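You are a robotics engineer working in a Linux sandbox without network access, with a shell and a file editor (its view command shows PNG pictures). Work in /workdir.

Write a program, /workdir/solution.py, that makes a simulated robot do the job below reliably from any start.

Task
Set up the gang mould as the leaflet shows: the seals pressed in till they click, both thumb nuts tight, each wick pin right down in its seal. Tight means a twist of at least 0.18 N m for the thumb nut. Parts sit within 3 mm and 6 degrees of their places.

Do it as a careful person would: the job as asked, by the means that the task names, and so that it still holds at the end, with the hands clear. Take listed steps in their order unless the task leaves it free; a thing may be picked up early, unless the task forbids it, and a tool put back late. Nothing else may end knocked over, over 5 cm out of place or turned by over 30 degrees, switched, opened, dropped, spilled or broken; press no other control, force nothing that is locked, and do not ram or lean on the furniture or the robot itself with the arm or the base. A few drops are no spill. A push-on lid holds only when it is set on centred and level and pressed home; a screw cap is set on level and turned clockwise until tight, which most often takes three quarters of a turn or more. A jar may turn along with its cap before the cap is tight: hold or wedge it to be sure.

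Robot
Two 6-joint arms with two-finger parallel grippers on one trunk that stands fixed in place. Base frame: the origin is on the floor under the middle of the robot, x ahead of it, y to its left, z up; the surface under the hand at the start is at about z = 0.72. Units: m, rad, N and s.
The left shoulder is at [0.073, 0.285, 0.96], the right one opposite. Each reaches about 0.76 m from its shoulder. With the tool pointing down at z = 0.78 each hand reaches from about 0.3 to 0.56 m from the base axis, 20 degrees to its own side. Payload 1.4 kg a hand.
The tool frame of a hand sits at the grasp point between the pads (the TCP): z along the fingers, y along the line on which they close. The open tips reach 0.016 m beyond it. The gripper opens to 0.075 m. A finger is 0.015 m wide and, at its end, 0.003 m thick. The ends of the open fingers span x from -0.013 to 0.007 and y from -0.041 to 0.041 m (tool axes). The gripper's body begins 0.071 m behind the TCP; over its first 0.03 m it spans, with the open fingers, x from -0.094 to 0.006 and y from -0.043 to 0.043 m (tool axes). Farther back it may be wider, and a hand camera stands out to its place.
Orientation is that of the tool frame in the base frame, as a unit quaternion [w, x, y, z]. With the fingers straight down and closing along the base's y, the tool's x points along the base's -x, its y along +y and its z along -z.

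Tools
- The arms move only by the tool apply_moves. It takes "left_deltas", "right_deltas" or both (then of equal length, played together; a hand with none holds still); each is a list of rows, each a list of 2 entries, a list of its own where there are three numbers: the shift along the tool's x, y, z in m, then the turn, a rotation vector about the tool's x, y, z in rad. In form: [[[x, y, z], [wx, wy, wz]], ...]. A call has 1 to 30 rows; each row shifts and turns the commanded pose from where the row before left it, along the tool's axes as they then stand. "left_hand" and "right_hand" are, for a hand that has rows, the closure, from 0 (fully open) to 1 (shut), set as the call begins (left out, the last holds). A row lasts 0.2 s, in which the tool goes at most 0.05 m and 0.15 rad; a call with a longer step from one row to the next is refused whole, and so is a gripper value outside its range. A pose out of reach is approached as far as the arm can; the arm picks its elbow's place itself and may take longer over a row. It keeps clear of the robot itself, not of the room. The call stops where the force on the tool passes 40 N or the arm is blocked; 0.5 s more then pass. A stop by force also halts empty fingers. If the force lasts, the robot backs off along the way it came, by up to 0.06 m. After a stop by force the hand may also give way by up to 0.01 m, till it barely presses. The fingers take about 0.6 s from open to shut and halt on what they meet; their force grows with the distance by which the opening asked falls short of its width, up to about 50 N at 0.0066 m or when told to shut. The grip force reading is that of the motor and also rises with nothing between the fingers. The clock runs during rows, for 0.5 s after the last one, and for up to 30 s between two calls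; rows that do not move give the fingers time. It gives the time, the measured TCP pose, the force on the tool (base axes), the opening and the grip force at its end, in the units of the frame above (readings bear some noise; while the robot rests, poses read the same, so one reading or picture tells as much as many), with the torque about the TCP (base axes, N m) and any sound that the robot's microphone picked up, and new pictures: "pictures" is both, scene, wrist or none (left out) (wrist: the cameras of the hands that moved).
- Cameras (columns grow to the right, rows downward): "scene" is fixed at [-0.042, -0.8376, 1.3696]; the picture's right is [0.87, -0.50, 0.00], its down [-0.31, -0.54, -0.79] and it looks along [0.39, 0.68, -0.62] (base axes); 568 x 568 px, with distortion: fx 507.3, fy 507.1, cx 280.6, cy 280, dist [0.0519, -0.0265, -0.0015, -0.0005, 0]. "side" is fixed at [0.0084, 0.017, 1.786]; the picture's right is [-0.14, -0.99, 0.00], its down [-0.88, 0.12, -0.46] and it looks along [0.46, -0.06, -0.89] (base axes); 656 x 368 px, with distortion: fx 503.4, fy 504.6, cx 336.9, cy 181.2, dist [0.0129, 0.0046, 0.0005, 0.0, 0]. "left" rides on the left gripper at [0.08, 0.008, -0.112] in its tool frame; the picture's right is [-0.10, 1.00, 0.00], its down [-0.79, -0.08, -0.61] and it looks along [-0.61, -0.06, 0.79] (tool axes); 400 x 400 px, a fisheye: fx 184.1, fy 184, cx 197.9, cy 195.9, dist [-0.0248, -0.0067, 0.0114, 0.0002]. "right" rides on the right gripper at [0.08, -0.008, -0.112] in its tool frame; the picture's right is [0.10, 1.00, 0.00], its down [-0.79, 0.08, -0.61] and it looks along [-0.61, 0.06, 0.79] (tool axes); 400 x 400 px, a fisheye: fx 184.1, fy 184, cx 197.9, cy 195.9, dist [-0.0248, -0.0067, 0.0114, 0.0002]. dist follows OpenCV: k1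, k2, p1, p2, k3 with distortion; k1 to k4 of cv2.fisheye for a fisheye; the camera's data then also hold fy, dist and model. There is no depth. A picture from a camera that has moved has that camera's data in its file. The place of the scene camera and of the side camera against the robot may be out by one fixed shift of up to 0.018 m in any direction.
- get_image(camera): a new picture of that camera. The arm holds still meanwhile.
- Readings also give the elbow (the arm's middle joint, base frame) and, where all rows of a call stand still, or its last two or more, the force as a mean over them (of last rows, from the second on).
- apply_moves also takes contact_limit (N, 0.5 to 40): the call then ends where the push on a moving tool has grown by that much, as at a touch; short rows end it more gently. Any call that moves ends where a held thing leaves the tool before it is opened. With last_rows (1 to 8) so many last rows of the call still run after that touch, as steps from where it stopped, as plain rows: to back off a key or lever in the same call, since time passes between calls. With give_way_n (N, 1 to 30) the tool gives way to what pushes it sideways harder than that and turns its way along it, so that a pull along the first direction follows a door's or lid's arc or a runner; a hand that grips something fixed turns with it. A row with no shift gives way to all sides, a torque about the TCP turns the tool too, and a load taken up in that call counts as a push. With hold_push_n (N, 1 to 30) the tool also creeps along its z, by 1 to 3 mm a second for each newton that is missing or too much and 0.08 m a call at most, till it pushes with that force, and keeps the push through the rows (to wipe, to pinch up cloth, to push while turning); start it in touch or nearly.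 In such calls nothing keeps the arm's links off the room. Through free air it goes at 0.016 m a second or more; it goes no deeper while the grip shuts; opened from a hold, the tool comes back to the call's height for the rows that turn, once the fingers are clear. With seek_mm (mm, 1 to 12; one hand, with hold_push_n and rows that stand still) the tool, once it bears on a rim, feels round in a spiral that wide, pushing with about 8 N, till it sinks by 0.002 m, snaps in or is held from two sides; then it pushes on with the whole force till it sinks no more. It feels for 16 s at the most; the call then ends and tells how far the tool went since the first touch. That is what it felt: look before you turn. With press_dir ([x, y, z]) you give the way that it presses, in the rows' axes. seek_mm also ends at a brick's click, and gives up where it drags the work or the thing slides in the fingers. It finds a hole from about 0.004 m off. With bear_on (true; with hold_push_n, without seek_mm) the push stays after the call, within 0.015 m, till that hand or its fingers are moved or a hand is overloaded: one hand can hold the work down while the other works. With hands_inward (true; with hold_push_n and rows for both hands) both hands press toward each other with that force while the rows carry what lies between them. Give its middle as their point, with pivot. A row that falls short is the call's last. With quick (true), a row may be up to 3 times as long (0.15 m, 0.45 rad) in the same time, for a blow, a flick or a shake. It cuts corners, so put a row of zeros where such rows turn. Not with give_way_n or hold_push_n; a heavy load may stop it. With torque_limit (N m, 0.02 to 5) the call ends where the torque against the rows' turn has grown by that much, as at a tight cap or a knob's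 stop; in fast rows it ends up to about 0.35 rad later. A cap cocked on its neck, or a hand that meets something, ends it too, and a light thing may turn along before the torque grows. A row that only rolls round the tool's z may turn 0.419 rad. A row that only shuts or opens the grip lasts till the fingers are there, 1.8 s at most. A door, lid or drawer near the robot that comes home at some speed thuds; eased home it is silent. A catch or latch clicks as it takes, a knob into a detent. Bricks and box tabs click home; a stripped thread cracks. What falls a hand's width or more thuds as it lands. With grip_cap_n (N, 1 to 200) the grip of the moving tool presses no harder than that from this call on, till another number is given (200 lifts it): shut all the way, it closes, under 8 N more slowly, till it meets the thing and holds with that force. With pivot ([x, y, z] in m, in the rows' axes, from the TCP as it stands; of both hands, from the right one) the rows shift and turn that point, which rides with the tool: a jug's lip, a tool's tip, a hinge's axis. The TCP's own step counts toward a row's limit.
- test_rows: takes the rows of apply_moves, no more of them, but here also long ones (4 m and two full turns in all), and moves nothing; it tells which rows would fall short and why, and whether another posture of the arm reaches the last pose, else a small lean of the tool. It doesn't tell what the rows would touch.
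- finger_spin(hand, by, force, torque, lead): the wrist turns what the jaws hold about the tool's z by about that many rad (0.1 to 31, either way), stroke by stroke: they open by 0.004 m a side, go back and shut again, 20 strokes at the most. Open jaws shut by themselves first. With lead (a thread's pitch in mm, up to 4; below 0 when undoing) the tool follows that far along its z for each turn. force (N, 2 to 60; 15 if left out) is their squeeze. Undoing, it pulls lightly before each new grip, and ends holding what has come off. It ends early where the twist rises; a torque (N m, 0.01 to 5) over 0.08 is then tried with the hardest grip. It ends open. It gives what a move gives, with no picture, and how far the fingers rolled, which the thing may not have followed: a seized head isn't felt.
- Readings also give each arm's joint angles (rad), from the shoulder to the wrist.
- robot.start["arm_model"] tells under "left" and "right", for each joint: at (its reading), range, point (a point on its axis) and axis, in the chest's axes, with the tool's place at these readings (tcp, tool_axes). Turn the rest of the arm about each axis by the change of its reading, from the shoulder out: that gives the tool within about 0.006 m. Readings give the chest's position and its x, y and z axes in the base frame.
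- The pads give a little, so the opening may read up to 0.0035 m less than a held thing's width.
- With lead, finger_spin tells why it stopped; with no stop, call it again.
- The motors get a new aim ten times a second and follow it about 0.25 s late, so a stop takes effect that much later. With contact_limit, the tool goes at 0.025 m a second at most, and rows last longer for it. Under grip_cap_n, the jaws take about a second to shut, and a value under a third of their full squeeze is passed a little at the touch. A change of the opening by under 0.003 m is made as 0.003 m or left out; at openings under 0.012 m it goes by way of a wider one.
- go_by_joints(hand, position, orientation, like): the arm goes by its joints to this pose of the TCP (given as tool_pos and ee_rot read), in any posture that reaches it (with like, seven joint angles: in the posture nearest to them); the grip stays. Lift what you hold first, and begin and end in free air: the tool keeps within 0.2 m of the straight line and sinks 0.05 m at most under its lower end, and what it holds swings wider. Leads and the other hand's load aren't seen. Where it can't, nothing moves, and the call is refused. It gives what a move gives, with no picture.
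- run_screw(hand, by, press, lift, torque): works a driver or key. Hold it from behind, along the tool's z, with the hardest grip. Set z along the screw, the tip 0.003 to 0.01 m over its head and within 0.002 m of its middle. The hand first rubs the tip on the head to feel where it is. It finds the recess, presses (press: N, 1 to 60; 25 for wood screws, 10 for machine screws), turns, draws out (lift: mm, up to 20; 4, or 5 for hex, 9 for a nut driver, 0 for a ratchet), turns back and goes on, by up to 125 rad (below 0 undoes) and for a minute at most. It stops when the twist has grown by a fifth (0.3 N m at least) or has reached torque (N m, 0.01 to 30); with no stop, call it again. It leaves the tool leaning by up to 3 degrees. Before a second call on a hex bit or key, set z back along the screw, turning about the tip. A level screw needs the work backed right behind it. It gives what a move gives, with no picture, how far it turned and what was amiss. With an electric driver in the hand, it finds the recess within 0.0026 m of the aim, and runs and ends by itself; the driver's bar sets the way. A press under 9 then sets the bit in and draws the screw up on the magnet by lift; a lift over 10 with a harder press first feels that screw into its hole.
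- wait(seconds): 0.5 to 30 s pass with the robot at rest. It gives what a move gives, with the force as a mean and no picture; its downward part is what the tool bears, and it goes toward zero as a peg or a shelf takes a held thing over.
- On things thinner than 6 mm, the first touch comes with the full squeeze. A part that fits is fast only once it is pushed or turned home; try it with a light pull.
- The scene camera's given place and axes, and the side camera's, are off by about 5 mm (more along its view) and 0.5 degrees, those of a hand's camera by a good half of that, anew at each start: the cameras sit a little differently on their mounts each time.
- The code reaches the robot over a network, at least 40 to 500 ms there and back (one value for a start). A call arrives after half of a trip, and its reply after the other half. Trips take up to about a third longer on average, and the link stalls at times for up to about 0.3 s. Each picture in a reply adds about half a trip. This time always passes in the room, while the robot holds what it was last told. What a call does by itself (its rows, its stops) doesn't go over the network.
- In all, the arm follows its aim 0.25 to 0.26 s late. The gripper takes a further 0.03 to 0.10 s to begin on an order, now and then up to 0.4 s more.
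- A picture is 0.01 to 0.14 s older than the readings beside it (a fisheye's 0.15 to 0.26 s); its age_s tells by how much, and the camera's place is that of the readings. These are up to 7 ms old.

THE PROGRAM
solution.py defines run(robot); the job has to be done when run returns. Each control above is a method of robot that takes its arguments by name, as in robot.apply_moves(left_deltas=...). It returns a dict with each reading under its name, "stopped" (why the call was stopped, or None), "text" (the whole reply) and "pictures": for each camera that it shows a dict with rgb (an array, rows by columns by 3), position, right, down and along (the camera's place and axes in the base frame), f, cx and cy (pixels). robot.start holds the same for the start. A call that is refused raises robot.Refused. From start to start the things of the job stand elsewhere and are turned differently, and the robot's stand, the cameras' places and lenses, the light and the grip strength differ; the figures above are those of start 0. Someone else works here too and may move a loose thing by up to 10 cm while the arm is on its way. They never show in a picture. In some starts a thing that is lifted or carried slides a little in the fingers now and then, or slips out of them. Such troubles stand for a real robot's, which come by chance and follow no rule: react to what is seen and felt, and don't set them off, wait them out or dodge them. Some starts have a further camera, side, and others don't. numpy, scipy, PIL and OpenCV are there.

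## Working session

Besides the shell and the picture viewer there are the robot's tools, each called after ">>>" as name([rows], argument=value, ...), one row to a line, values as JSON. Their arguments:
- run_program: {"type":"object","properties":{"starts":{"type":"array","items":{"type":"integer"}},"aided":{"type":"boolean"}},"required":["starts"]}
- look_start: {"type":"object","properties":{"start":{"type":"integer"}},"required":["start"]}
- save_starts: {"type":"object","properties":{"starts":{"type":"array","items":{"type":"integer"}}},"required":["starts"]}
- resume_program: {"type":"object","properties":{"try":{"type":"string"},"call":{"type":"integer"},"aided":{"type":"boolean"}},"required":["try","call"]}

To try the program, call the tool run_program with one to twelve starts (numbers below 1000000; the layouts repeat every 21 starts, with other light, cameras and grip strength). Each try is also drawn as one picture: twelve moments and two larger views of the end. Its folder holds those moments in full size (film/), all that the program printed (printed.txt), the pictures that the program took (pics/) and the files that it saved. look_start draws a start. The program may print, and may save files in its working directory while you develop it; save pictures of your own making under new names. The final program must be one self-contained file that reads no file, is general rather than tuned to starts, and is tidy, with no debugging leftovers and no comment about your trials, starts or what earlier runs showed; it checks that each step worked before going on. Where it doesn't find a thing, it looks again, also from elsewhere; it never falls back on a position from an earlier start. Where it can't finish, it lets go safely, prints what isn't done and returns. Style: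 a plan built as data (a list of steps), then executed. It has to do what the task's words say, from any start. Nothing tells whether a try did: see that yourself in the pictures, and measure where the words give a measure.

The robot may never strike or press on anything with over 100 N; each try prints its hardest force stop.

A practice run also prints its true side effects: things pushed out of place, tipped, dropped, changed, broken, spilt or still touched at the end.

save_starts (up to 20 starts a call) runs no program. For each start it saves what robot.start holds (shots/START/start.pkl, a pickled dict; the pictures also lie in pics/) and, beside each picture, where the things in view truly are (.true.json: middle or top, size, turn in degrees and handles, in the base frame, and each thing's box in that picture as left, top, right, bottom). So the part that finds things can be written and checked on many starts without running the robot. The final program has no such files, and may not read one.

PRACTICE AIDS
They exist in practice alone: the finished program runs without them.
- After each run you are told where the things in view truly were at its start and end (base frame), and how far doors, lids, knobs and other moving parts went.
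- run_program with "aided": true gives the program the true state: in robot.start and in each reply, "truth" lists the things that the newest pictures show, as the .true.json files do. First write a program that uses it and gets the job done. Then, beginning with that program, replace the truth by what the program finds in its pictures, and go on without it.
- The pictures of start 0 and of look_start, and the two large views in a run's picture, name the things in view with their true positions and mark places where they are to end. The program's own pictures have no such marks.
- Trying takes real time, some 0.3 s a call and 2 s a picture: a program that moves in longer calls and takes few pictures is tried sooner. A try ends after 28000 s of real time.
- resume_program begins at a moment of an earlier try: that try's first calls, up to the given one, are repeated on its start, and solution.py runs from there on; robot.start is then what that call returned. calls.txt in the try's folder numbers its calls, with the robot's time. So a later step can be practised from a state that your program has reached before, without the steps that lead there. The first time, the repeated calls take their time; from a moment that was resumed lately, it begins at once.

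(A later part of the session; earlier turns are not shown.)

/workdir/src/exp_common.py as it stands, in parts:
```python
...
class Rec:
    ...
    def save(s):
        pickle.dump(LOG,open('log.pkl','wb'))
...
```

View /workdir/tmp/ends_049_0.png

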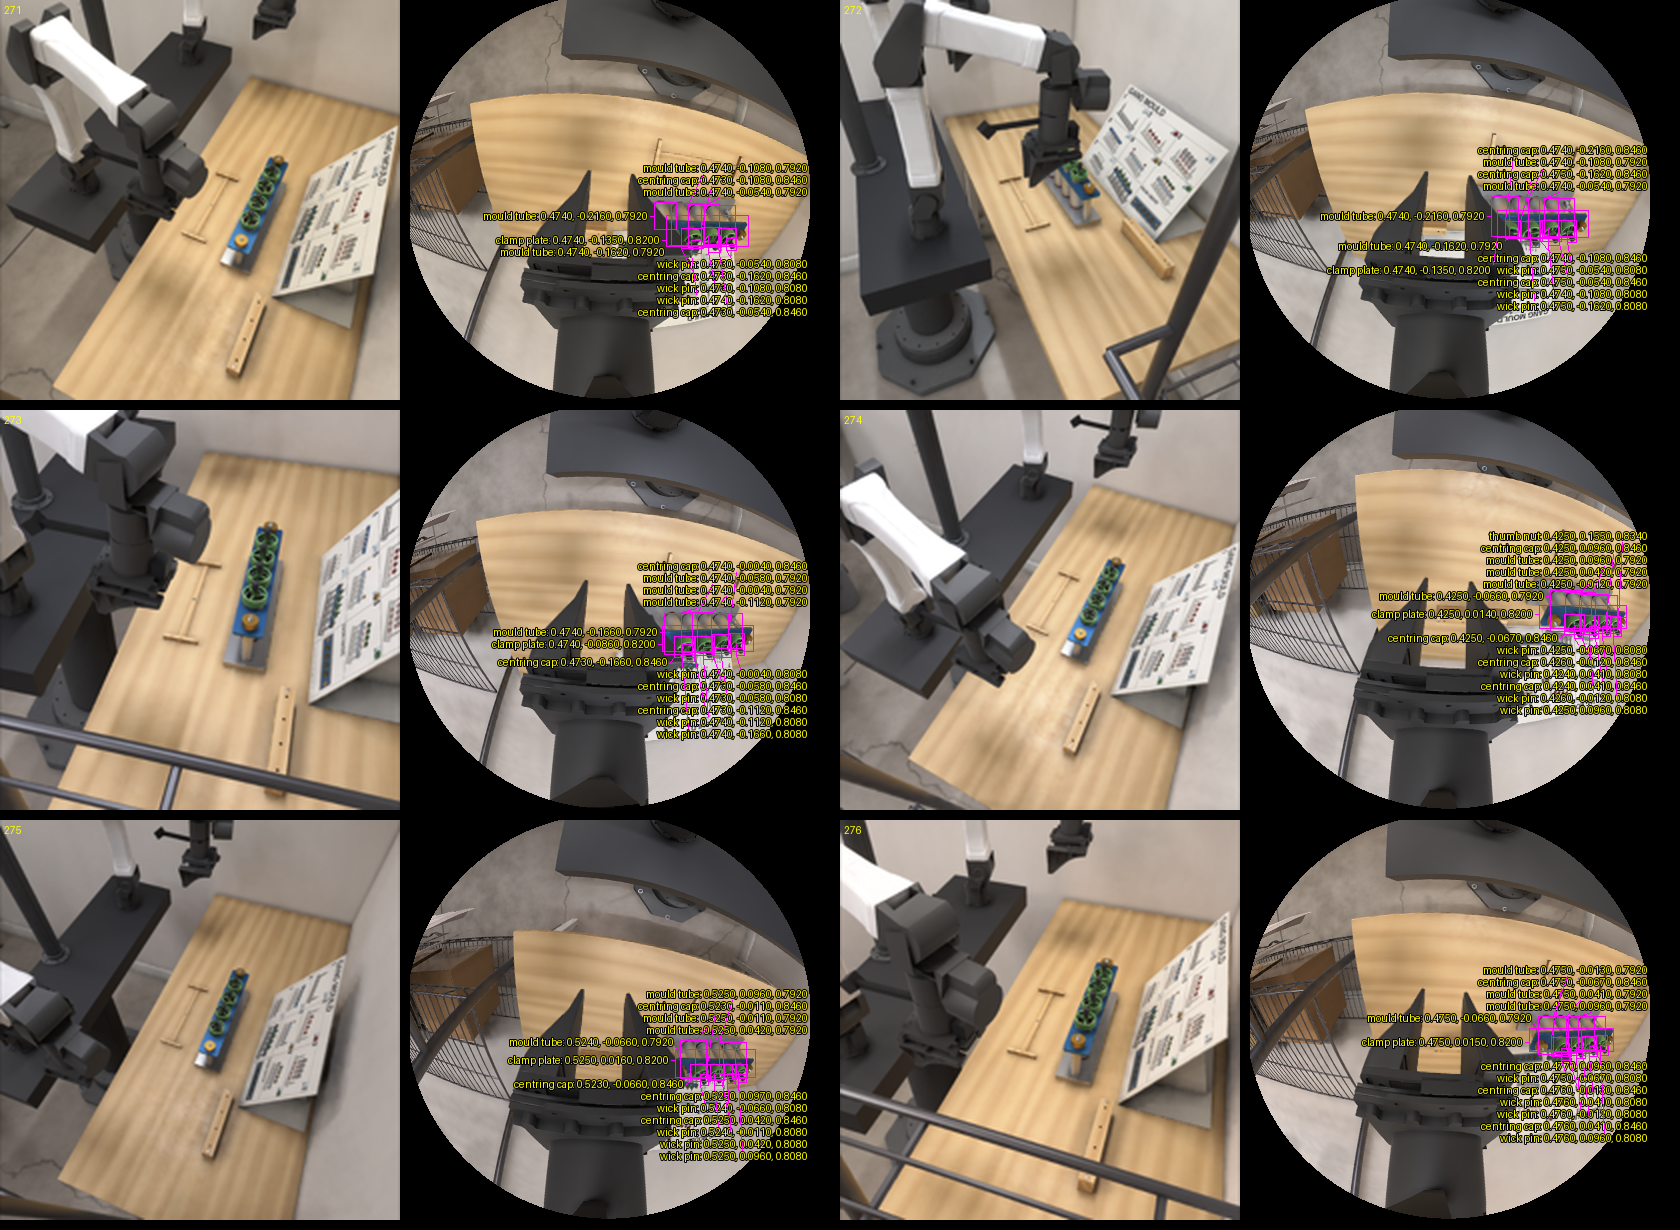

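View /workdir/tmp/ends_049_1.png

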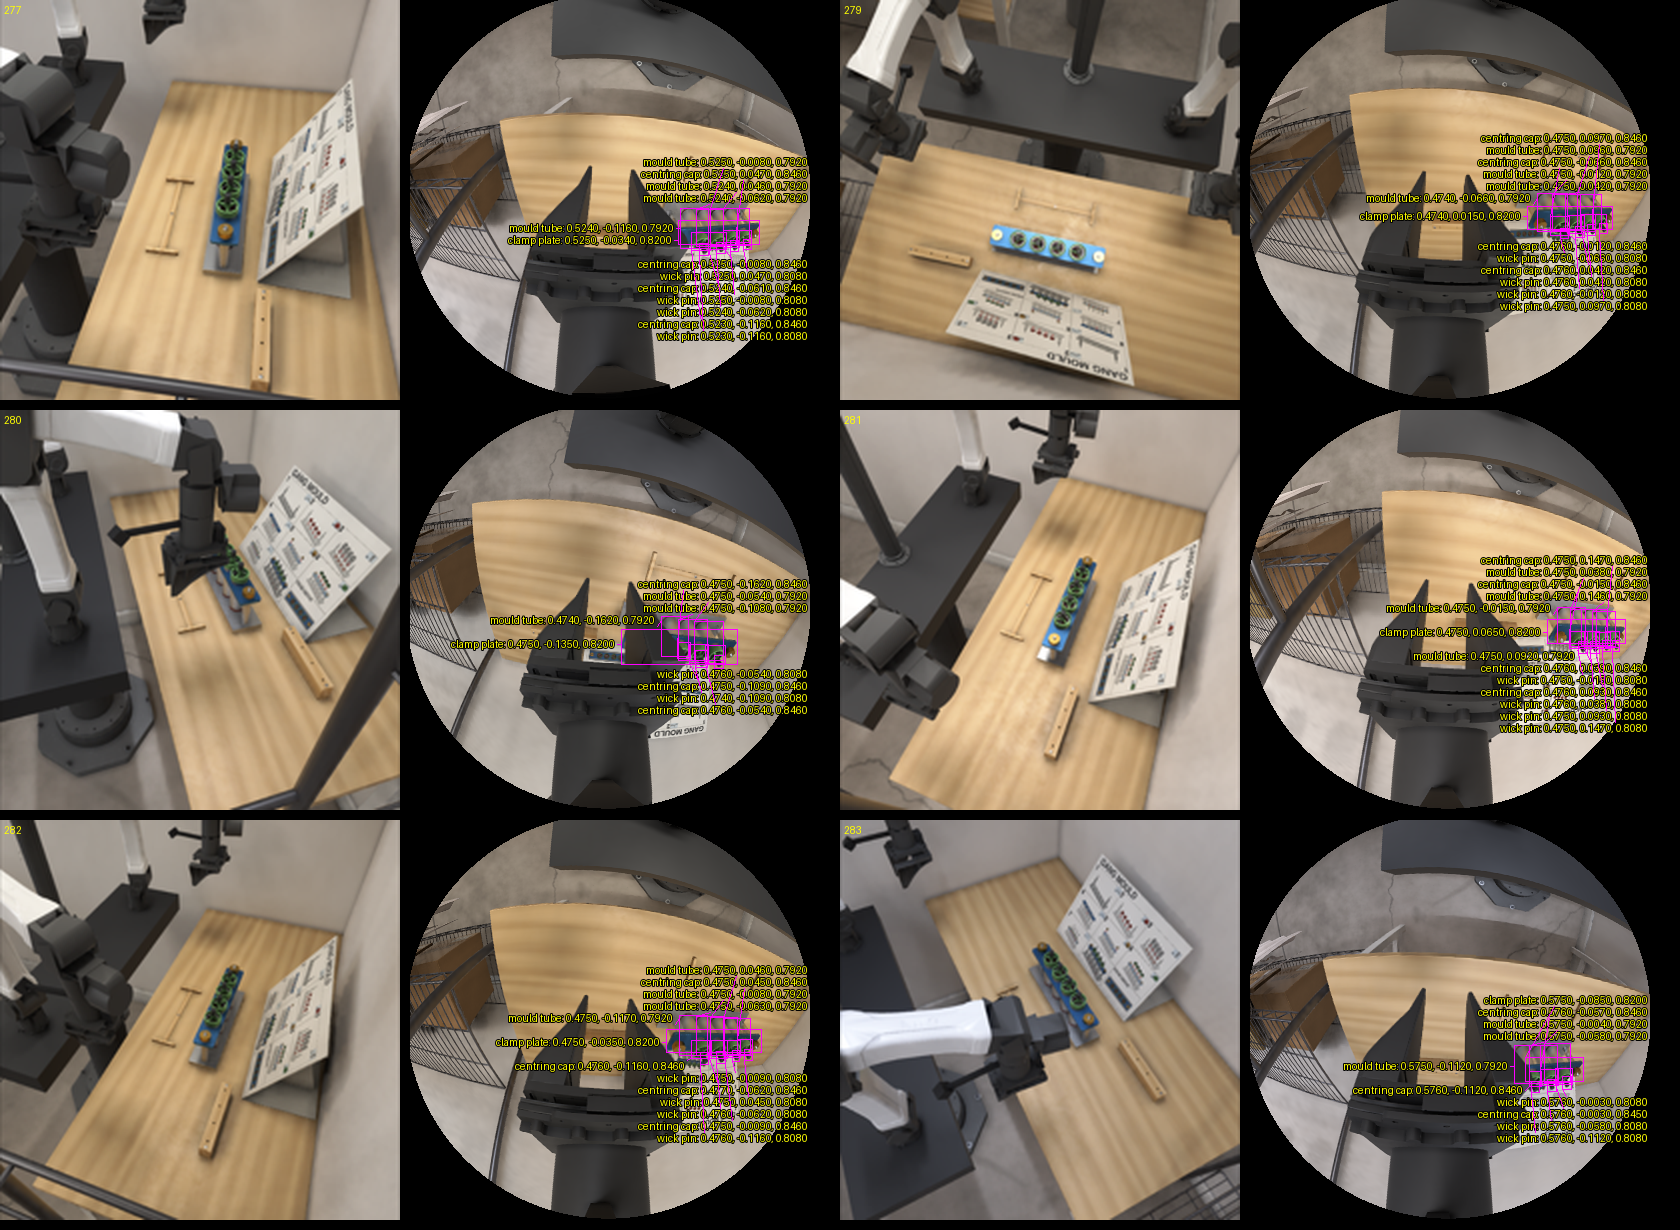

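>>> run_program(starts=[278,284,285,286,287,288,289,290,291])

```text
start 278: the program ran to its end; ended at 1341 s after 608 calls; force stops 0; side effects: none; picture: runs/050_start278/film.png
truly, at the start (base frame, m): mould tube middle [0.313, 0.32, 0.772], turned -6.0 degrees; centring cap middle [0.209, 0.007, 0.729], turned -64.0 degrees; wick pin middle [0.509, -0.216, 0.797], turned -90.0 degrees; mould tube middle [0.62, 0.327, 0.772], turned 43.0 degrees; centring cap middle [0.392, -0.415, 0.729], turned -99.0 degrees; wick pin middle [0.509, -0.262, 0.797], turned -90.0 degrees; mould tube middle [0.541, 0.254, 0.772], turned 22.0 degrees; centring cap middle [0.586, -0.296, 0.729], turned -82.0 degrees; wick pin middle [0.51, -0.307, 0.797], turned -90.0 degrees; mould tube middle [0.49, 0.366, 0.772], turned 179.0 degrees; centring cap middle [0.251, -0.407, 0.729], turned 135.0 degrees; wick pin middle [0.511, -0.354, 0.797], turned -90.0 degrees; clamp plate middle [0.29, 0.015, 0.736], turned -90.0 degrees; tip seal middle [0.274, 0.225, 0.729], turned -71.0 degrees; tip seal middle [0.282, 0.388, 0.729], turned -28.0 degrees; tip seal middle [0.47, 0.222, 0.729], turned 122.0 degrees
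truly, at the end (base frame, m): mould tube middle [0.425, -0.012, 0.792], turned -86.0 degrees; centring cap middle [0.424, -0.066, 0.846], turned -175.0 degrees; wick pin middle [0.424, -0.066, 0.808], turned -72.0 degrees; mould tube middle [0.425, 0.096, 0.792], turned -15.0 degrees; centring cap middle [0.425, 0.096, 0.846], turned -26.0 degrees; wick pin middle [0.425, 0.041, 0.808], turned -52.0 degrees; mould tube middle [0.425, 0.042, 0.792], turned -36.0 degrees; centring cap middle [0.425, -0.012, 0.846], turned 50.0 degrees; wick pin middle [0.425, -0.012, 0.808], turned -52.0 degrees; mould tube middle [0.425, -0.066, 0.792], turned 116.0 degrees; centring cap middle [0.425, 0.041, 0.846], turned 158.0 degrees; wick pin middle [0.425, 0.096, 0.808], turned -32.0 degrees; clamp plate middle [0.425, 0.014, 0.82], turned -90.0 degrees; tip seal middle [0.425, -0.066, 0.741], turned 50.0 degrees; tip seal middle [0.425, 0.042, 0.741], turned -148.0 degrees; tip seal middle [0.425, 0.096, 0.741], turned 112.0 degrees
The mould is set up.

start 284: the program ran to its end; ended at 1404 s after 623 calls; force stops 0; side effects: none; picture: runs/050_start284/film.png
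truly, at the start (base frame, m): mould tube middle [0.463, 0.265, 0.772], turned -113.0 degrees; centring cap middle [0.357, -0.345, 0.729], turned 2.0 degrees; wick pin middle [0.559, -0.266, 0.797], turned -90.0 degrees; mould tube middle [0.643, 0.311, 0.772], turned 90.0 degrees; centring cap middle [0.472, -0.369, 0.729], turned 179.0 degrees; wick pin middle [0.559, -0.312, 0.797], turned -90.0 degrees; mould tube middle [0.424, 0.353, 0.772], turned 139.0 degrees; centring cap middle [0.251, -0.406, 0.729], turned -74.0 degrees; wick pin middle [0.56, -0.357, 0.797], turned -90.0 degrees; mould tube middle [0.278, 0.276, 0.772], turned -94.0 degrees; centring cap middle [0.249, -0.047, 0.729], turned 80.0 degrees; wick pin middle [0.561, -0.404, 0.797], turned -90.0 degrees; clamp plate middle [0.34, -0.037, 0.736], turned -92.0 degrees; tip seal middle [0.341, 0.159, 0.729], turned -96.0 degrees; tip seal middle [0.339, 0.401, 0.729], turned -53.0 degrees; tip seal middle [0.423, 0.166, 0.729], turned -103.0 degrees
truly, at the end (base frame, m): mould tube middle [0.474, -0.062, 0.792], turned -166.0 degrees; centring cap middle [0.474, -0.009, 0.846], turned 83.0 degrees; wick pin middle [0.475, 0.046, 0.808], turned -53.0 degrees; mould tube middle [0.474, 0.046, 0.792], turned 36.0 degrees; centring cap middle [0.475, -0.062, 0.846], turned -34.0 degrees; wick pin middle [0.474, -0.009, 0.808], turned -63.0 degrees; mould tube middle [0.475, -0.116, 0.792], turned 97.0 degrees; centring cap middle [0.476, -0.116, 0.846], turned -55.0 degrees; wick pin middle [0.475, -0.062, 0.808], turned -52.0 degrees; mould tube middle [0.474, -0.007, 0.792], turned -97.0 degrees; centring cap middle [0.475, 0.046, 0.846], turned 121.0 degrees; wick pin middle [0.476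, -0.116, 0.808], turned -61.0 degrees; clamp plate middle [0.475, -0.035, 0.82], turned -90.0 degrees; tip seal middle [0.475, -0.116, 0.741], turned -87.0 degrees; tip seal middle [0.475, -0.062, 0.741], turned -64.0 degrees; tip seal middle [0.475, -0.008, 0.741], turned -156.0 degrees
The mould is set up.

start 285: the program ran to its end; ended at 1674 s after 692 calls; force stops 0; side effects: none; picture: runs/050_start285/film.png
truly, at the start (base frame, m): mould tube middle [0.49, 0.143, 0.772], turned -176.0 degrees; centring cap middle [0.255, -0.188, 0.729], turned -30.0 degrees; wick pin middle [0.559, -0.316, 0.797], turned -90.0 degrees; mould tube middle [0.615, 0.328, 0.772], turned -62.0 degrees; centring cap middle [0.314, -0.308, 0.729], turned 128.0 degrees; wick pin middle [0.559, -0.362, 0.797], turned -90.0 degrees; mould tube middle [0.485, 0.241, 0.772], turned 143.0 degrees; centring cap middle [0.666, -0.521, 0.729], turned 34.0 degrees; wick pin middle [0.56, -0.407, 0.797], turned -90.0 degrees; mould tube middle [0.526, 0.333, 0.772], turned 155.0 degrees; centring cap middle [0.368, -0.397, 0.729], turned 52.0 degrees; wick pin middle [0.561, -0.454, 0.797], turned -90.0 degrees; clamp plate middle [0.34, -0.085, 0.736], turned -90.0 degrees; tip seal middle [0.326, 0.151, 0.729], turned -97.0 degrees; tip seal middle [0.329, 0.299, 0.729], turned 43.0 degrees; tip seal middle [0.396, 0.145, 0.729], turned -89.0 degrees
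truly, at the end (base frame, m): mould tube middle [0.475, -0.167, 0.792], turned 153.0 degrees; centring cap middle [0.475, -0.113, 0.846], turned -29.0 degrees; wick pin middle [0.474, -0.005, 0.808], turned -49.0 degrees; mould tube middle [0.474, -0.004, 0.792], turned -140.0 degrees; centring cap middle [0.474, -0.059, 0.846], turned -126.0 degrees; wick pin middle [0.474, -0.059, 0.808], turned -49.0 degrees; mould tube middle [0.475, -0.113, 0.792], turned 103.0 degrees; centring cap middle [0.475, -0.166, 0.846], turned 86.0 degrees; wick pin middle [0.475, -0.113, 0.808], turned -60.0 degrees; mould tube middle [0.475, -0.058, 0.792], turned 114.0 degrees; centring cap middle [0.474, -0.005, 0.846], turned 110.0 degrees; wick pin middle [0.475, -0.166, 0.808], turned -49.0 degrees; clamp plate middle [0.475, -0.086, 0.82], turned -90.0 degrees; tip seal middle [0.475, -0.166, 0.741], turned -5.0 degrees; tip seal middle [0.475, -0.004, 0.741], turned -98.0 degrees; tip seal middle [0.475, -0.112, 0.741], turned -129.0 degrees
Could not yet stand tube 4 on its seal: the left arm stopped: stopped in row 5 (left hand): the held thing left the tool; the commanded pose is now the measured one.
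The mould is set up.

start 286: the program ran to its end; ended at 1386 s after 670 calls; force stops 0; side effects: none; picture: runs/050_start286/film.png
truly, at the start (base frame, m): mould tube middle [0.511, 0.379, 0.772], turned 105.0 degrees; centring cap middle [0.354, -0.362, 0.729], turned -85.0 degrees; wick pin middle [0.609, -0.216, 0.797], turned -90.0 degrees; mould tube middle [0.344, 0.39, 0.772], turned 64.0 degrees; centring cap middle [0.312, -0.142, 0.729], turned -107.0 degrees; wick pin middle [0.609, -0.262, 0.797], turned -90.0 degrees; mould tube middle [0.508, 0.456, 0.772], turned 83.0 degrees; centring cap middle [0.656, -0.439, 0.729], turned -62.0 degrees; wick pin middle [0.61, -0.307, 0.797], turned -90.0 degrees; mould tube middle [0.586, 0.289, 0.772], turned 105.0 degrees; centring cap middle [0.546, -0.319, 0.729], turned 61.0 degrees; wick pin middle [0.611, -0.354, 0.797], turned -90.0 degrees; clamp plate middle [0.39, 0.015, 0.736], turned -90.0 degrees; tip seal middle [0.379, 0.289, 0.729], turned -107.0 degrees; tip seal middle [0.31, 0.231, 0.729], turned 169.0 degrees; tip seal middle [0.488, 0.241, 0.729], turned -53.0 degrees
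truly, at the end (base frame, m): mould tube middle [0.525, -0.012, 0.792], turned 37.0 degrees; centring cap middle [0.526, -0.011, 0.846], turned 7.0 degrees; wick pin middle [0.524, -0.065, 0.808], turned -72.0 degrees; mould tube middle [0.525, 0.096, 0.792], turned -14.0 degrees; centring cap middle [0.525, 0.097, 0.846], turned -83.0 degrees; wick pin middle [0.524, 0.042, 0.808], turned -53.0 degrees; mould tube middle [0.524, 0.042, 0.792], turned 16.0 degrees; centring cap middle [0.524, -0.065, 0.846], turned -11.0 degrees; wick pin middle [0.525, -0.011, 0.808], turned -63.0 degrees; mould tube middle [0.524, -0.066, 0.792], turned 67.0 degrees; centring cap middle [0.524, 0.041, 0.846], turned 113.0 degrees; wick pin middle [0.525, 0.097, 0.808], turned -42.0 degrees; clamp plate middle [0.524, 0.015, 0.82], turned -90.0 degrees; tip seal middle [0.525, -0.012, 0.741], turned -157.0 degrees; tip seal middle [0.525, 0.042, 0.741], turned -160.0 degrees; tip seal middle [0.525, -0.066, 0.741], turned -115.0 degrees
The mould is set up.

start 287: the program ran to its end; ended at 1396 s after 652 calls; force stops 0; side effects: none; picture: runs/050_start287/film.png
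truly, at the start (base frame, m): mould tube middle [0.715, 0.287, 0.772], turned -177.0 degrees; centring cap middle [0.453, -0.224, 0.729], turned -115.0 degrees; wick pin middle [0.609, -0.216, 0.797], turned -90.0 degrees; mould tube middle [0.531, 0.415, 0.772], turned -49.0 degrees; centring cap middle [0.369, -0.256, 0.729], turned -126.0 degrees; wick pin middle [0.609, -0.262, 0.797], turned -90.0 degrees; mould tube middle [0.59, 0.248, 0.772], turned 101.0 degrees; centring cap middle [0.305, 0.005, 0.729], turned -145.0 degrees; wick pin middle [0.61, -0.307, 0.797], turned -90.0 degrees; mould tube middle [0.541, 0.341, 0.772], turned -178.0 degrees; centring cap middle [0.706, -0.286, 0.729], turned 140.0 degrees; wick pin middle [0.611, -0.354, 0.797], turned -90.0 degrees; clamp plate middle [0.39, 0.015, 0.736], turned -90.0 degrees; tip seal middle [0.38, 0.25, 0.729], turned -82.0 degrees; tip seal middle [0.401, 0.416, 0.729], turned 170.0 degrees; tip seal middle [0.464, 0.231, 0.729], turned -62.0 degrees
truly, at the end (base frame, m): mould tube middle [0.524, 0.096, 0.792], turned 152.0 degrees; centring cap middle [0.525, 0.042, 0.846], turned -72.0 degrees; wick pin middle [0.524, -0.067, 0.808], turned -71.0 degrees; mould tube middle [0.524, -0.066, 0.792], turned -99.0 degrees; centring cap middle [0.525, -0.013, 0.846], turned -101.0 degrees; wick pin middle [0.524, -0.013, 0.808], turned -61.0 degrees; mould tube middle [0.524, 0.042, 0.792], turned 51.0 degrees; centring cap middle [0.525, 0.096, 0.846], turned -113.0 degrees; wick pin middle [0.525, 0.096, 0.808], turned -51.0 degrees; mould tube middle [0.525, -0.012, 0.792], turned 142.0 degrees; centring cap middle [0.524, -0.067, 0.846], turned -142.0 degrees; wick pin middle [0.525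, 0.042, 0.808], turned -40.0 degrees; clamp plate middle [0.525, 0.015, 0.82], turned -90.0 degrees; tip seal middle [0.525, 0.042, 0.741], turned -103.0 degrees; tip seal middle [0.525, -0.012, 0.741], turned 128.0 degrees; tip seal middle [0.525, 0.096, 0.741], turned -84.0 degrees
The mould is set up.

start 288: the program ran to its end; ended at 1191 s after 625 calls; force stops 0; side effects: none; picture: runs/050_start288/film.png
truly, at the start (base frame, m): mould tube middle [0.565, 0.242, 0.772], turned 1.0 degrees; centring cap middle [0.348, -0.251, 0.729], turned 6.0 degrees; wick pin middle [0.609, -0.266, 0.797], turned -90.0 degrees; mould tube middle [0.537, 0.335, 0.772], turned 179.0 degrees; centring cap middle [0.366, -0.406, 0.729], turned -6.0 degrees; wick pin middle [0.609, -0.312, 0.797], turned -90.0 degrees; mould tube middle [0.45, 0.42, 0.772], turned 128.0 degrees; centring cap middle [0.319, -0.107, 0.729], turned -173.0 degrees; wick pin middle [0.61, -0.357, 0.797], turned -90.0 degrees; mould tube middle [0.61, 0.326, 0.772], turned 47.0 degrees; centring cap middle [0.452, -0.328, 0.729], turned 87.0 degrees; wick pin middle [0.611, -0.404, 0.797], turned -90.0 degrees; clamp plate middle [0.39, -0.035, 0.736], turned -90.0 degrees; tip seal middle [0.317, 0.161, 0.729], turned -77.0 degrees; tip seal middle [0.33, 0.283, 0.729], turned -3.0 degrees; tip seal middle [0.537, 0.17, 0.729], turned -25.0 degrees
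truly, at the end (base frame, m): mould tube middle [0.525, -0.008, 0.792], turned -41.0 degrees; centring cap middle [0.525, -0.116, 0.846], turned 36.0 degrees; wick pin middle [0.524, 0.045, 0.808], turned -52.0 degrees; mould tube middle [0.525, -0.061, 0.792], turned 126.0 degrees; centring cap middle [0.524, -0.062, 0.846], turned 82.0 degrees; wick pin middle [0.525, -0.008, 0.808], turned -62.0 degrees; mould tube middle [0.525, -0.116, 0.792], turned 66.0 degrees; centring cap middle [0.524, 0.046, 0.846], turned -148.0 degrees; wick pin middle [0.524, -0.062, 0.808], turned -51.0 degrees; mould tube middle [0.525, 0.046, 0.792], turned -7.0 degrees; centring cap middle [0.525, -0.008, 0.846], turned 142.0 degrees; wick pin middle [0.525, -0.117, 0.808], turned -61.0 degrees; clamp plate middle [0.525, -0.035, 0.82], turned -90.0 degrees; tip seal middle [0.525, -0.116, 0.741], turned -74.0 degrees; tip seal middle [0.525, -0.008, 0.741], turned 14.0 degrees; tip seal middle [0.525, 0.046, 0.741], turned -67.0 degrees
The mould is set up.

start 289: the program ran to its end; ended at 1178 s after 615 calls; force stops 0; side effects: none; picture: runs/050_start289/film.png
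truly, at the start (base frame, m): mould tube middle [0.511, 0.43, 0.772], turned 109.0 degrees; centring cap middle [0.313, -0.326, 0.729], turned -28.0 degrees; wick pin middle [0.509, -0.216, 0.797], turned -90.0 degrees; mould tube middle [0.388, 0.427, 0.772], turned 107.0 degrees; centring cap middle [0.281, -0.221, 0.729], turned 87.0 degrees; wick pin middle [0.509, -0.262, 0.797], turned -90.0 degrees; mould tube middle [0.586, 0.359, 0.772], turned -175.0 degrees; centring cap middle [0.546, -0.454, 0.729], turned 54.0 degrees; wick pin middle [0.51, -0.307, 0.797], turned -90.0 degrees; mould tube middle [0.443, 0.281, 0.772], turned 1.0 degrees; centring cap middle [0.687, -0.262, 0.729], turned -27.0 degrees; wick pin middle [0.511, -0.354, 0.797], turned -90.0 degrees; clamp plate middle [0.29, 0.015, 0.736], turned -90.0 degrees; tip seal middle [0.279, 0.231, 0.729], turned -150.0 degrees; tip seal middle [0.231, 0.345, 0.729], turned -123.0 degrees; tip seal middle [0.394, 0.212, 0.729], turned -91.0 degrees
truly, at the end (base frame, m): mould tube middle [0.424, 0.042, 0.792], turned 17.0 degrees; centring cap middle [0.424, -0.013, 0.846], turned 75.0 degrees; wick pin middle [0.425, -0.067, 0.808], turned -70.0 degrees; mould tube middle [0.425, -0.066, 0.792], turned 35.0 degrees; centring cap middle [0.424, 0.095, 0.846], turned 122.0 degrees; wick pin middle [0.424, -0.013, 0.808], turned -61.0 degrees; mould tube middle [0.424, 0.096, 0.792], turned 113.0 degrees; centring cap middle [0.424, 0.042, 0.846], turned 122.0 degrees; wick pin middle [0.424, 0.042, 0.808], turned -50.0 degrees; mould tube middle [0.424, -0.012, 0.792], turned -72.0 degrees; centring cap middle [0.425, -0.067, 0.846], turned -21.0 degrees; wick pin middle [0.424, 0.096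, 0.808], turned -42.0 degrees; clamp plate middle [0.424, 0.015, 0.82], turned -90.0 degrees; tip seal middle [0.425, -0.066, 0.741], turned -32.0 degrees; tip seal middle [0.425, 0.042, 0.741], turned -76.0 degrees; tip seal middle [0.425, 0.096, 0.741], turned 11.0 degrees
The mould is set up.

start 290: the program ran to its end; ended at 1391 s after 713 calls; force stops 0; side effects: none; picture: runs/050_start290/film.png
truly, at the start (base frame, m): mould tube middle [0.538, 0.187, 0.772], turned -33.0 degrees; centring cap middle [0.401, -0.24, 0.729], turned 159.0 degrees; wick pin middle [0.609, -0.266, 0.797], turned -90.0 degrees; mould tube middle [0.464, 0.36, 0.772], turned 112.0 degrees; centring cap middle [0.342, -0.451, 0.729], turned -94.0 degrees; wick pin middle [0.609, -0.312, 0.797], turned -90.0 degrees; mould tube middle [0.663, 0.26, 0.772], turned -6.0 degrees; centring cap middle [0.718, -0.297, 0.729], turned -77.0 degrees; wick pin middle [0.61, -0.357, 0.797], turned -90.0 degrees; mould tube middle [0.546, 0.281, 0.772], turned -4.0 degrees; centring cap middle [0.557, -0.465, 0.729], turned -77.0 degrees; wick pin middle [0.611, -0.404, 0.797], turned -90.0 degrees; clamp plate middle [0.39, -0.035, 0.736], turned -90.0 degrees; tip seal middle [0.327, 0.217, 0.729], turned 119.0 degrees; tip seal middle [0.337, 0.322, 0.729], turned -108.0 degrees; tip seal middle [0.425, 0.184, 0.729], turned -92.0 degrees
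truly, at the end (base frame, m): mould tube middle [0.525, -0.008, 0.792], turned -63.0 degrees; centring cap middle [0.525, 0.046, 0.846], turned 176.0 degrees; wick pin middle [0.525, 0.046, 0.808], turned -50.0 degrees; mould tube middle [0.525, -0.116, 0.792], turned 61.0 degrees; centring cap middle [0.524, -0.009, 0.846], turned 8.0 degrees; wick pin middle [0.524, -0.009, 0.808], turned -60.0 degrees; mould tube middle [0.524, 0.046, 0.792], turned -54.0 degrees; centring cap middle [0.524, -0.117, 0.846], turned -5.0 degrees; wick pin middle [0.525, -0.062, 0.808], turned -49.0 degrees; mould tube middle [0.524, -0.062, 0.792], turned -44.0 degrees; centring cap middle [0.525, -0.062, 0.846], turned 3.0 degrees; wick pin middle [0.524, -0.117, 0.808], turned -60.0 degrees; clamp plate middle [0.524, -0.035, 0.82], turned -90.0 degrees; tip seal middle [0.525, -0.008, 0.741], turned 137.0 degrees; tip seal middle [0.525, 0.046, 0.741], turned 151.0 degrees; tip seal middle [0.525, -0.116, 0.741], turned -133.0 degrees
Could not yet screw thumb nut 1 tight: the nut is not where it was.
The mould is set up.

start 291: the program ran to its end; ended at 1373 s after 690 calls; force stops 0; side effects: none; picture: runs/050_start291/film.png
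truly, at the start (base frame, m): mould tube middle [0.518, 0.136, 0.772], turned -96.0 degrees; centring cap middle [0.29, -0.345, 0.729], turned -64.0 degrees; wick pin middle [0.559, -0.316, 0.797], turned -90.0 degrees; mould tube middle [0.502, 0.264, 0.772], turned -109.0 degrees; centring cap middle [0.473, -0.474, 0.729], turned 54.0 degrees; wick pin middle [0.559, -0.362, 0.797], turned -90.0 degrees; mould tube middle [0.467, 0.346, 0.772], turned 3.0 degrees; centring cap middle [0.658, -0.426, 0.729], turned 15.0 degrees; wick pin middle [0.56, -0.407, 0.797], turned -90.0 degrees; mould tube middle [0.676, 0.211, 0.772], turned 68.0 degrees; centring cap middle [0.284, -0.485, 0.729], turned 56.0 degrees; wick pin middle [0.561, -0.454, 0.797], turned -90.0 degrees; clamp plate middle [0.34, -0.085, 0.736], turned -90.0 degrees; tip seal middle [0.295, 0.133, 0.729], turned -106.0 degrees; tip seal middle [0.399, 0.275, 0.729], turned 102.0 degrees; tip seal middle [0.41, 0.135, 0.729], turned -90.0 degrees
truly, at the end (base frame, m): mould tube middle [0.474, -0.166, 0.792], turned -126.0 degrees; centring cap middle [0.474, -0.113, 0.846], turned 65.0 degrees; wick pin middle [0.475, -0.004, 0.808], turned -71.0 degrees; mould tube middle [0.475, -0.059, 0.792], turned -158.0 degrees; centring cap middle [0.473, -0.059, 0.846], turned 174.0 degrees; wick pin middle [0.474, -0.059, 0.808], turned -19.0 degrees; mould tube middle [0.474, -0.112, 0.792], turned -60.0 degrees; centring cap middle [0.474, -0.166, 0.846], turned 109.0 degrees; wick pin middle [0.474, -0.113, 0.808], turned -30.0 degrees; mould tube middle [0.475, -0.004, 0.792], turned 18.0 degrees; centring cap middle [0.475, -0.004, 0.846], turned 159.0 degrees; wick pin middle [0.474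, -0.166, 0.808], turned -30.0 degrees; clamp plate middle [0.475, -0.085, 0.82], turned -90.0 degrees; tip seal middle [0.475, -0.166, 0.741], turned -168.0 degrees; tip seal middle [0.475, -0.058, 0.741], turned 82.0 degrees; tip seal middle [0.475, -0.004, 0.741], turned -122.0 degrees
Could not yet set cap 4 on its tube: the pin is not where it was.
The mould is set up.
```

```bash
cd /workdir && cmp solution.py runs/050_start291/solution.py && echo "solution.py = version run" && python - <<'E'
import glob
from PIL import Image, ImageDraw
ds=sorted(glob.glob('runs/050_start*'))
W=Image.new('RGB',(1800,1500))
for i,d in enumerate(ds):
    x,y=600*(i%3),500*(i//3)
    fs=sorted(glob.glob(d+'/pics/*_right.png')+glob.glob(d+'/pics/*_left.png'),key=lambda f:int(f.split('/')[-1].split('_')[0]))
    W.paste(Image.open(fs[-1]).convert('RGB').crop((40,60,380,240)).resize((590,312),Image.LANCZOS),(x,y))
    W.paste(Image.open(sorted(glob.glob(d+'/film/*.png'))[-1]).convert('RGB').resize((296,185)),(x,y+313))
    ImageDraw.Draw(W).text((x+310,y+330),d[-3:],fill=(255,255,0))
W.save('tmp/ends_050.png')
E
grep -l "left the tool" runs/049_*/printed.txt runs/050_*/printed.txt; grep -l "Could not yet" runs/049_*/printed.txt runs/050_*/printed.txt | wc -l
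```

```text
solution.py = version run
runs/049_start277/printed.txt
runs/049_start280/printed.txt
runs/049_start283/printed.txt
runs/050_start285/printed.txt
11
```

View /workdir/tmp/ends_050.png

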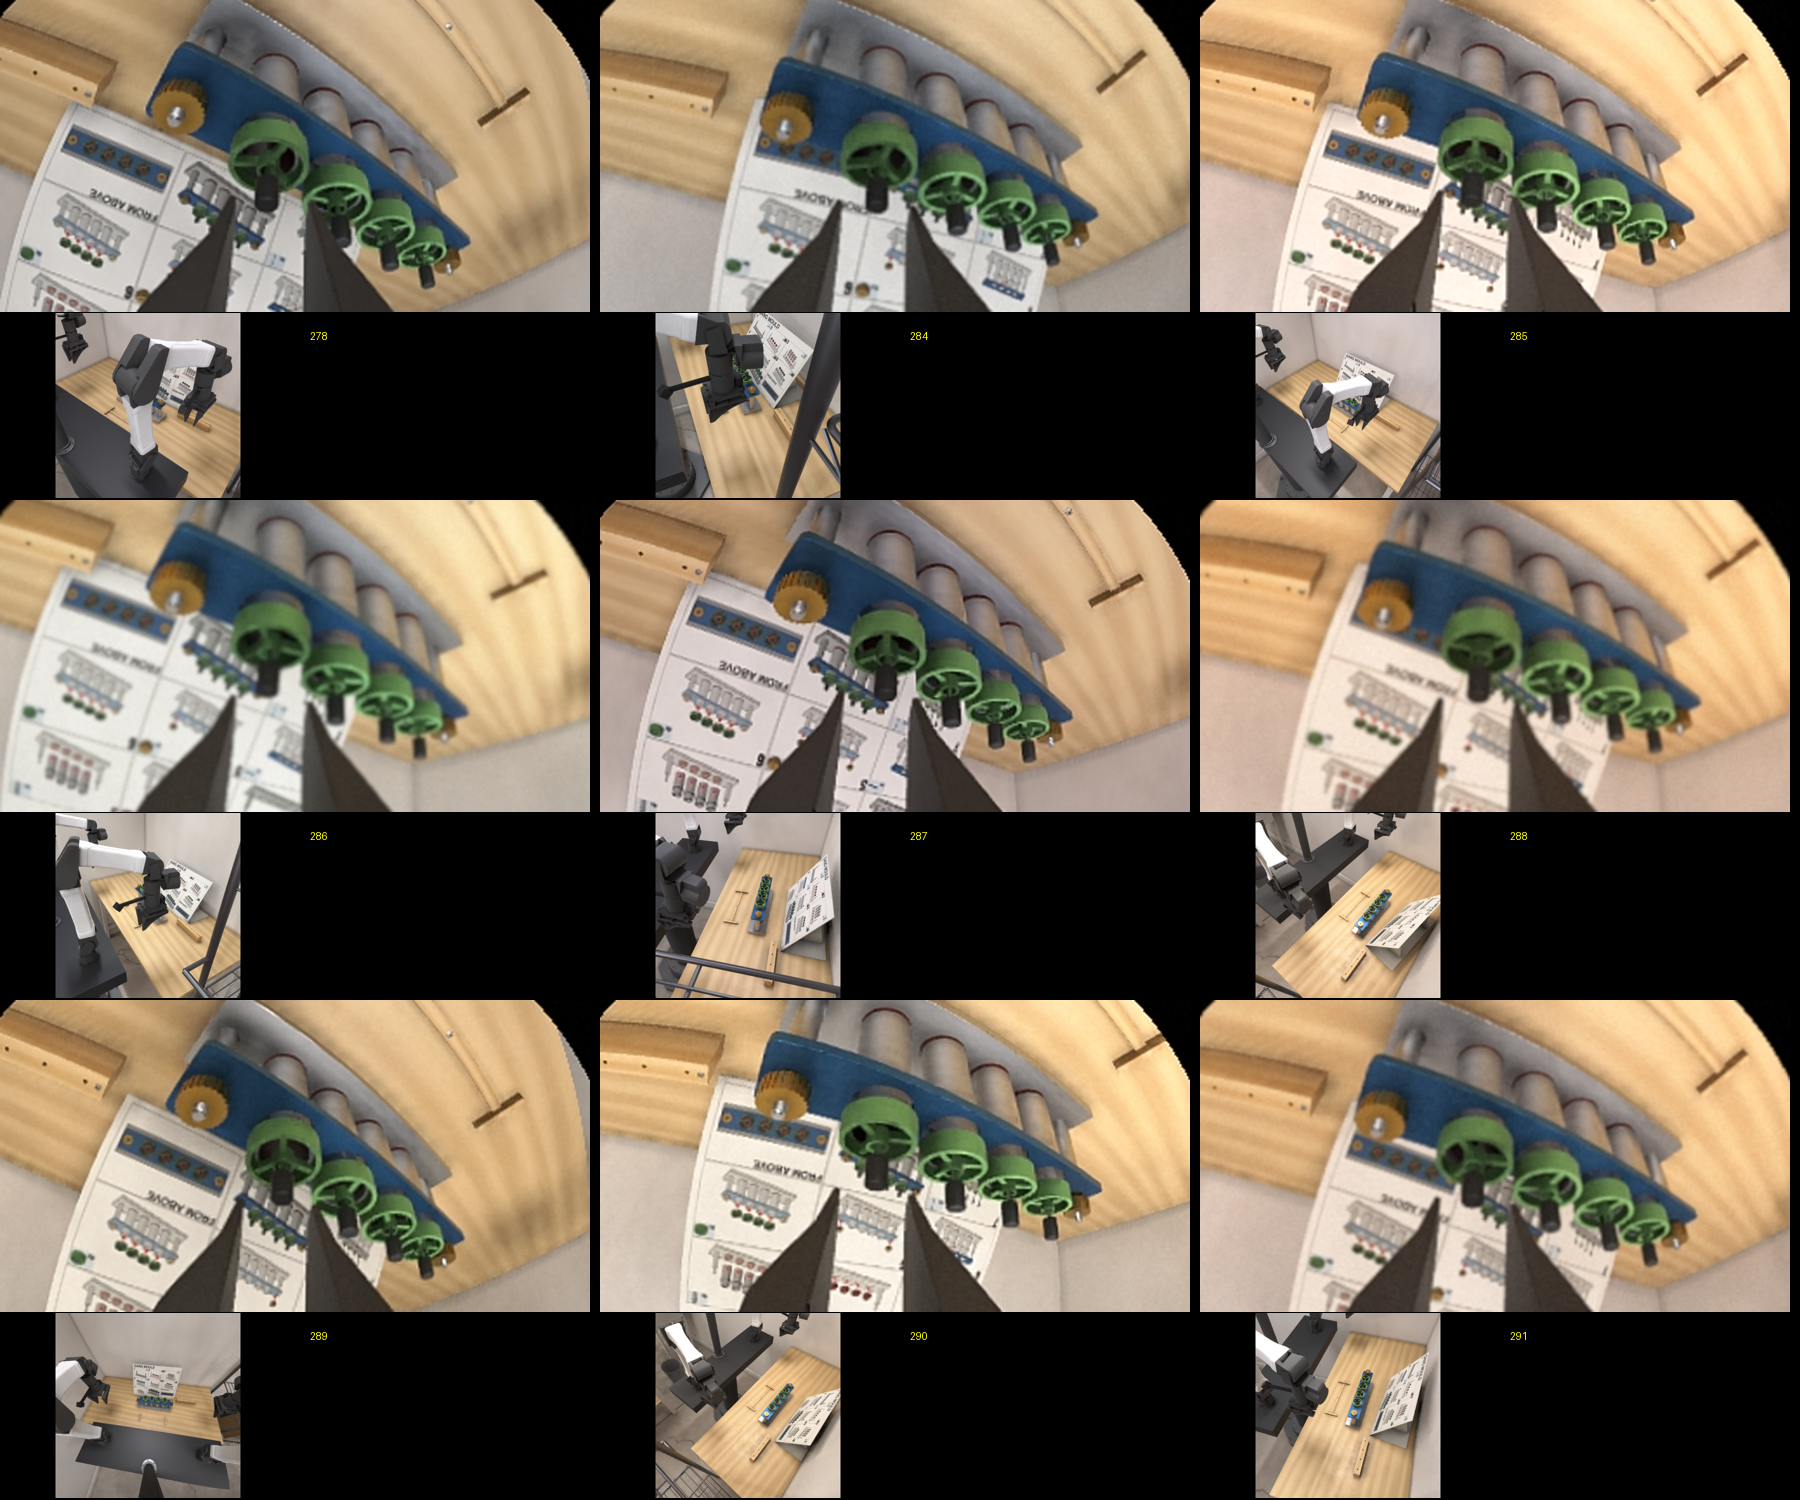

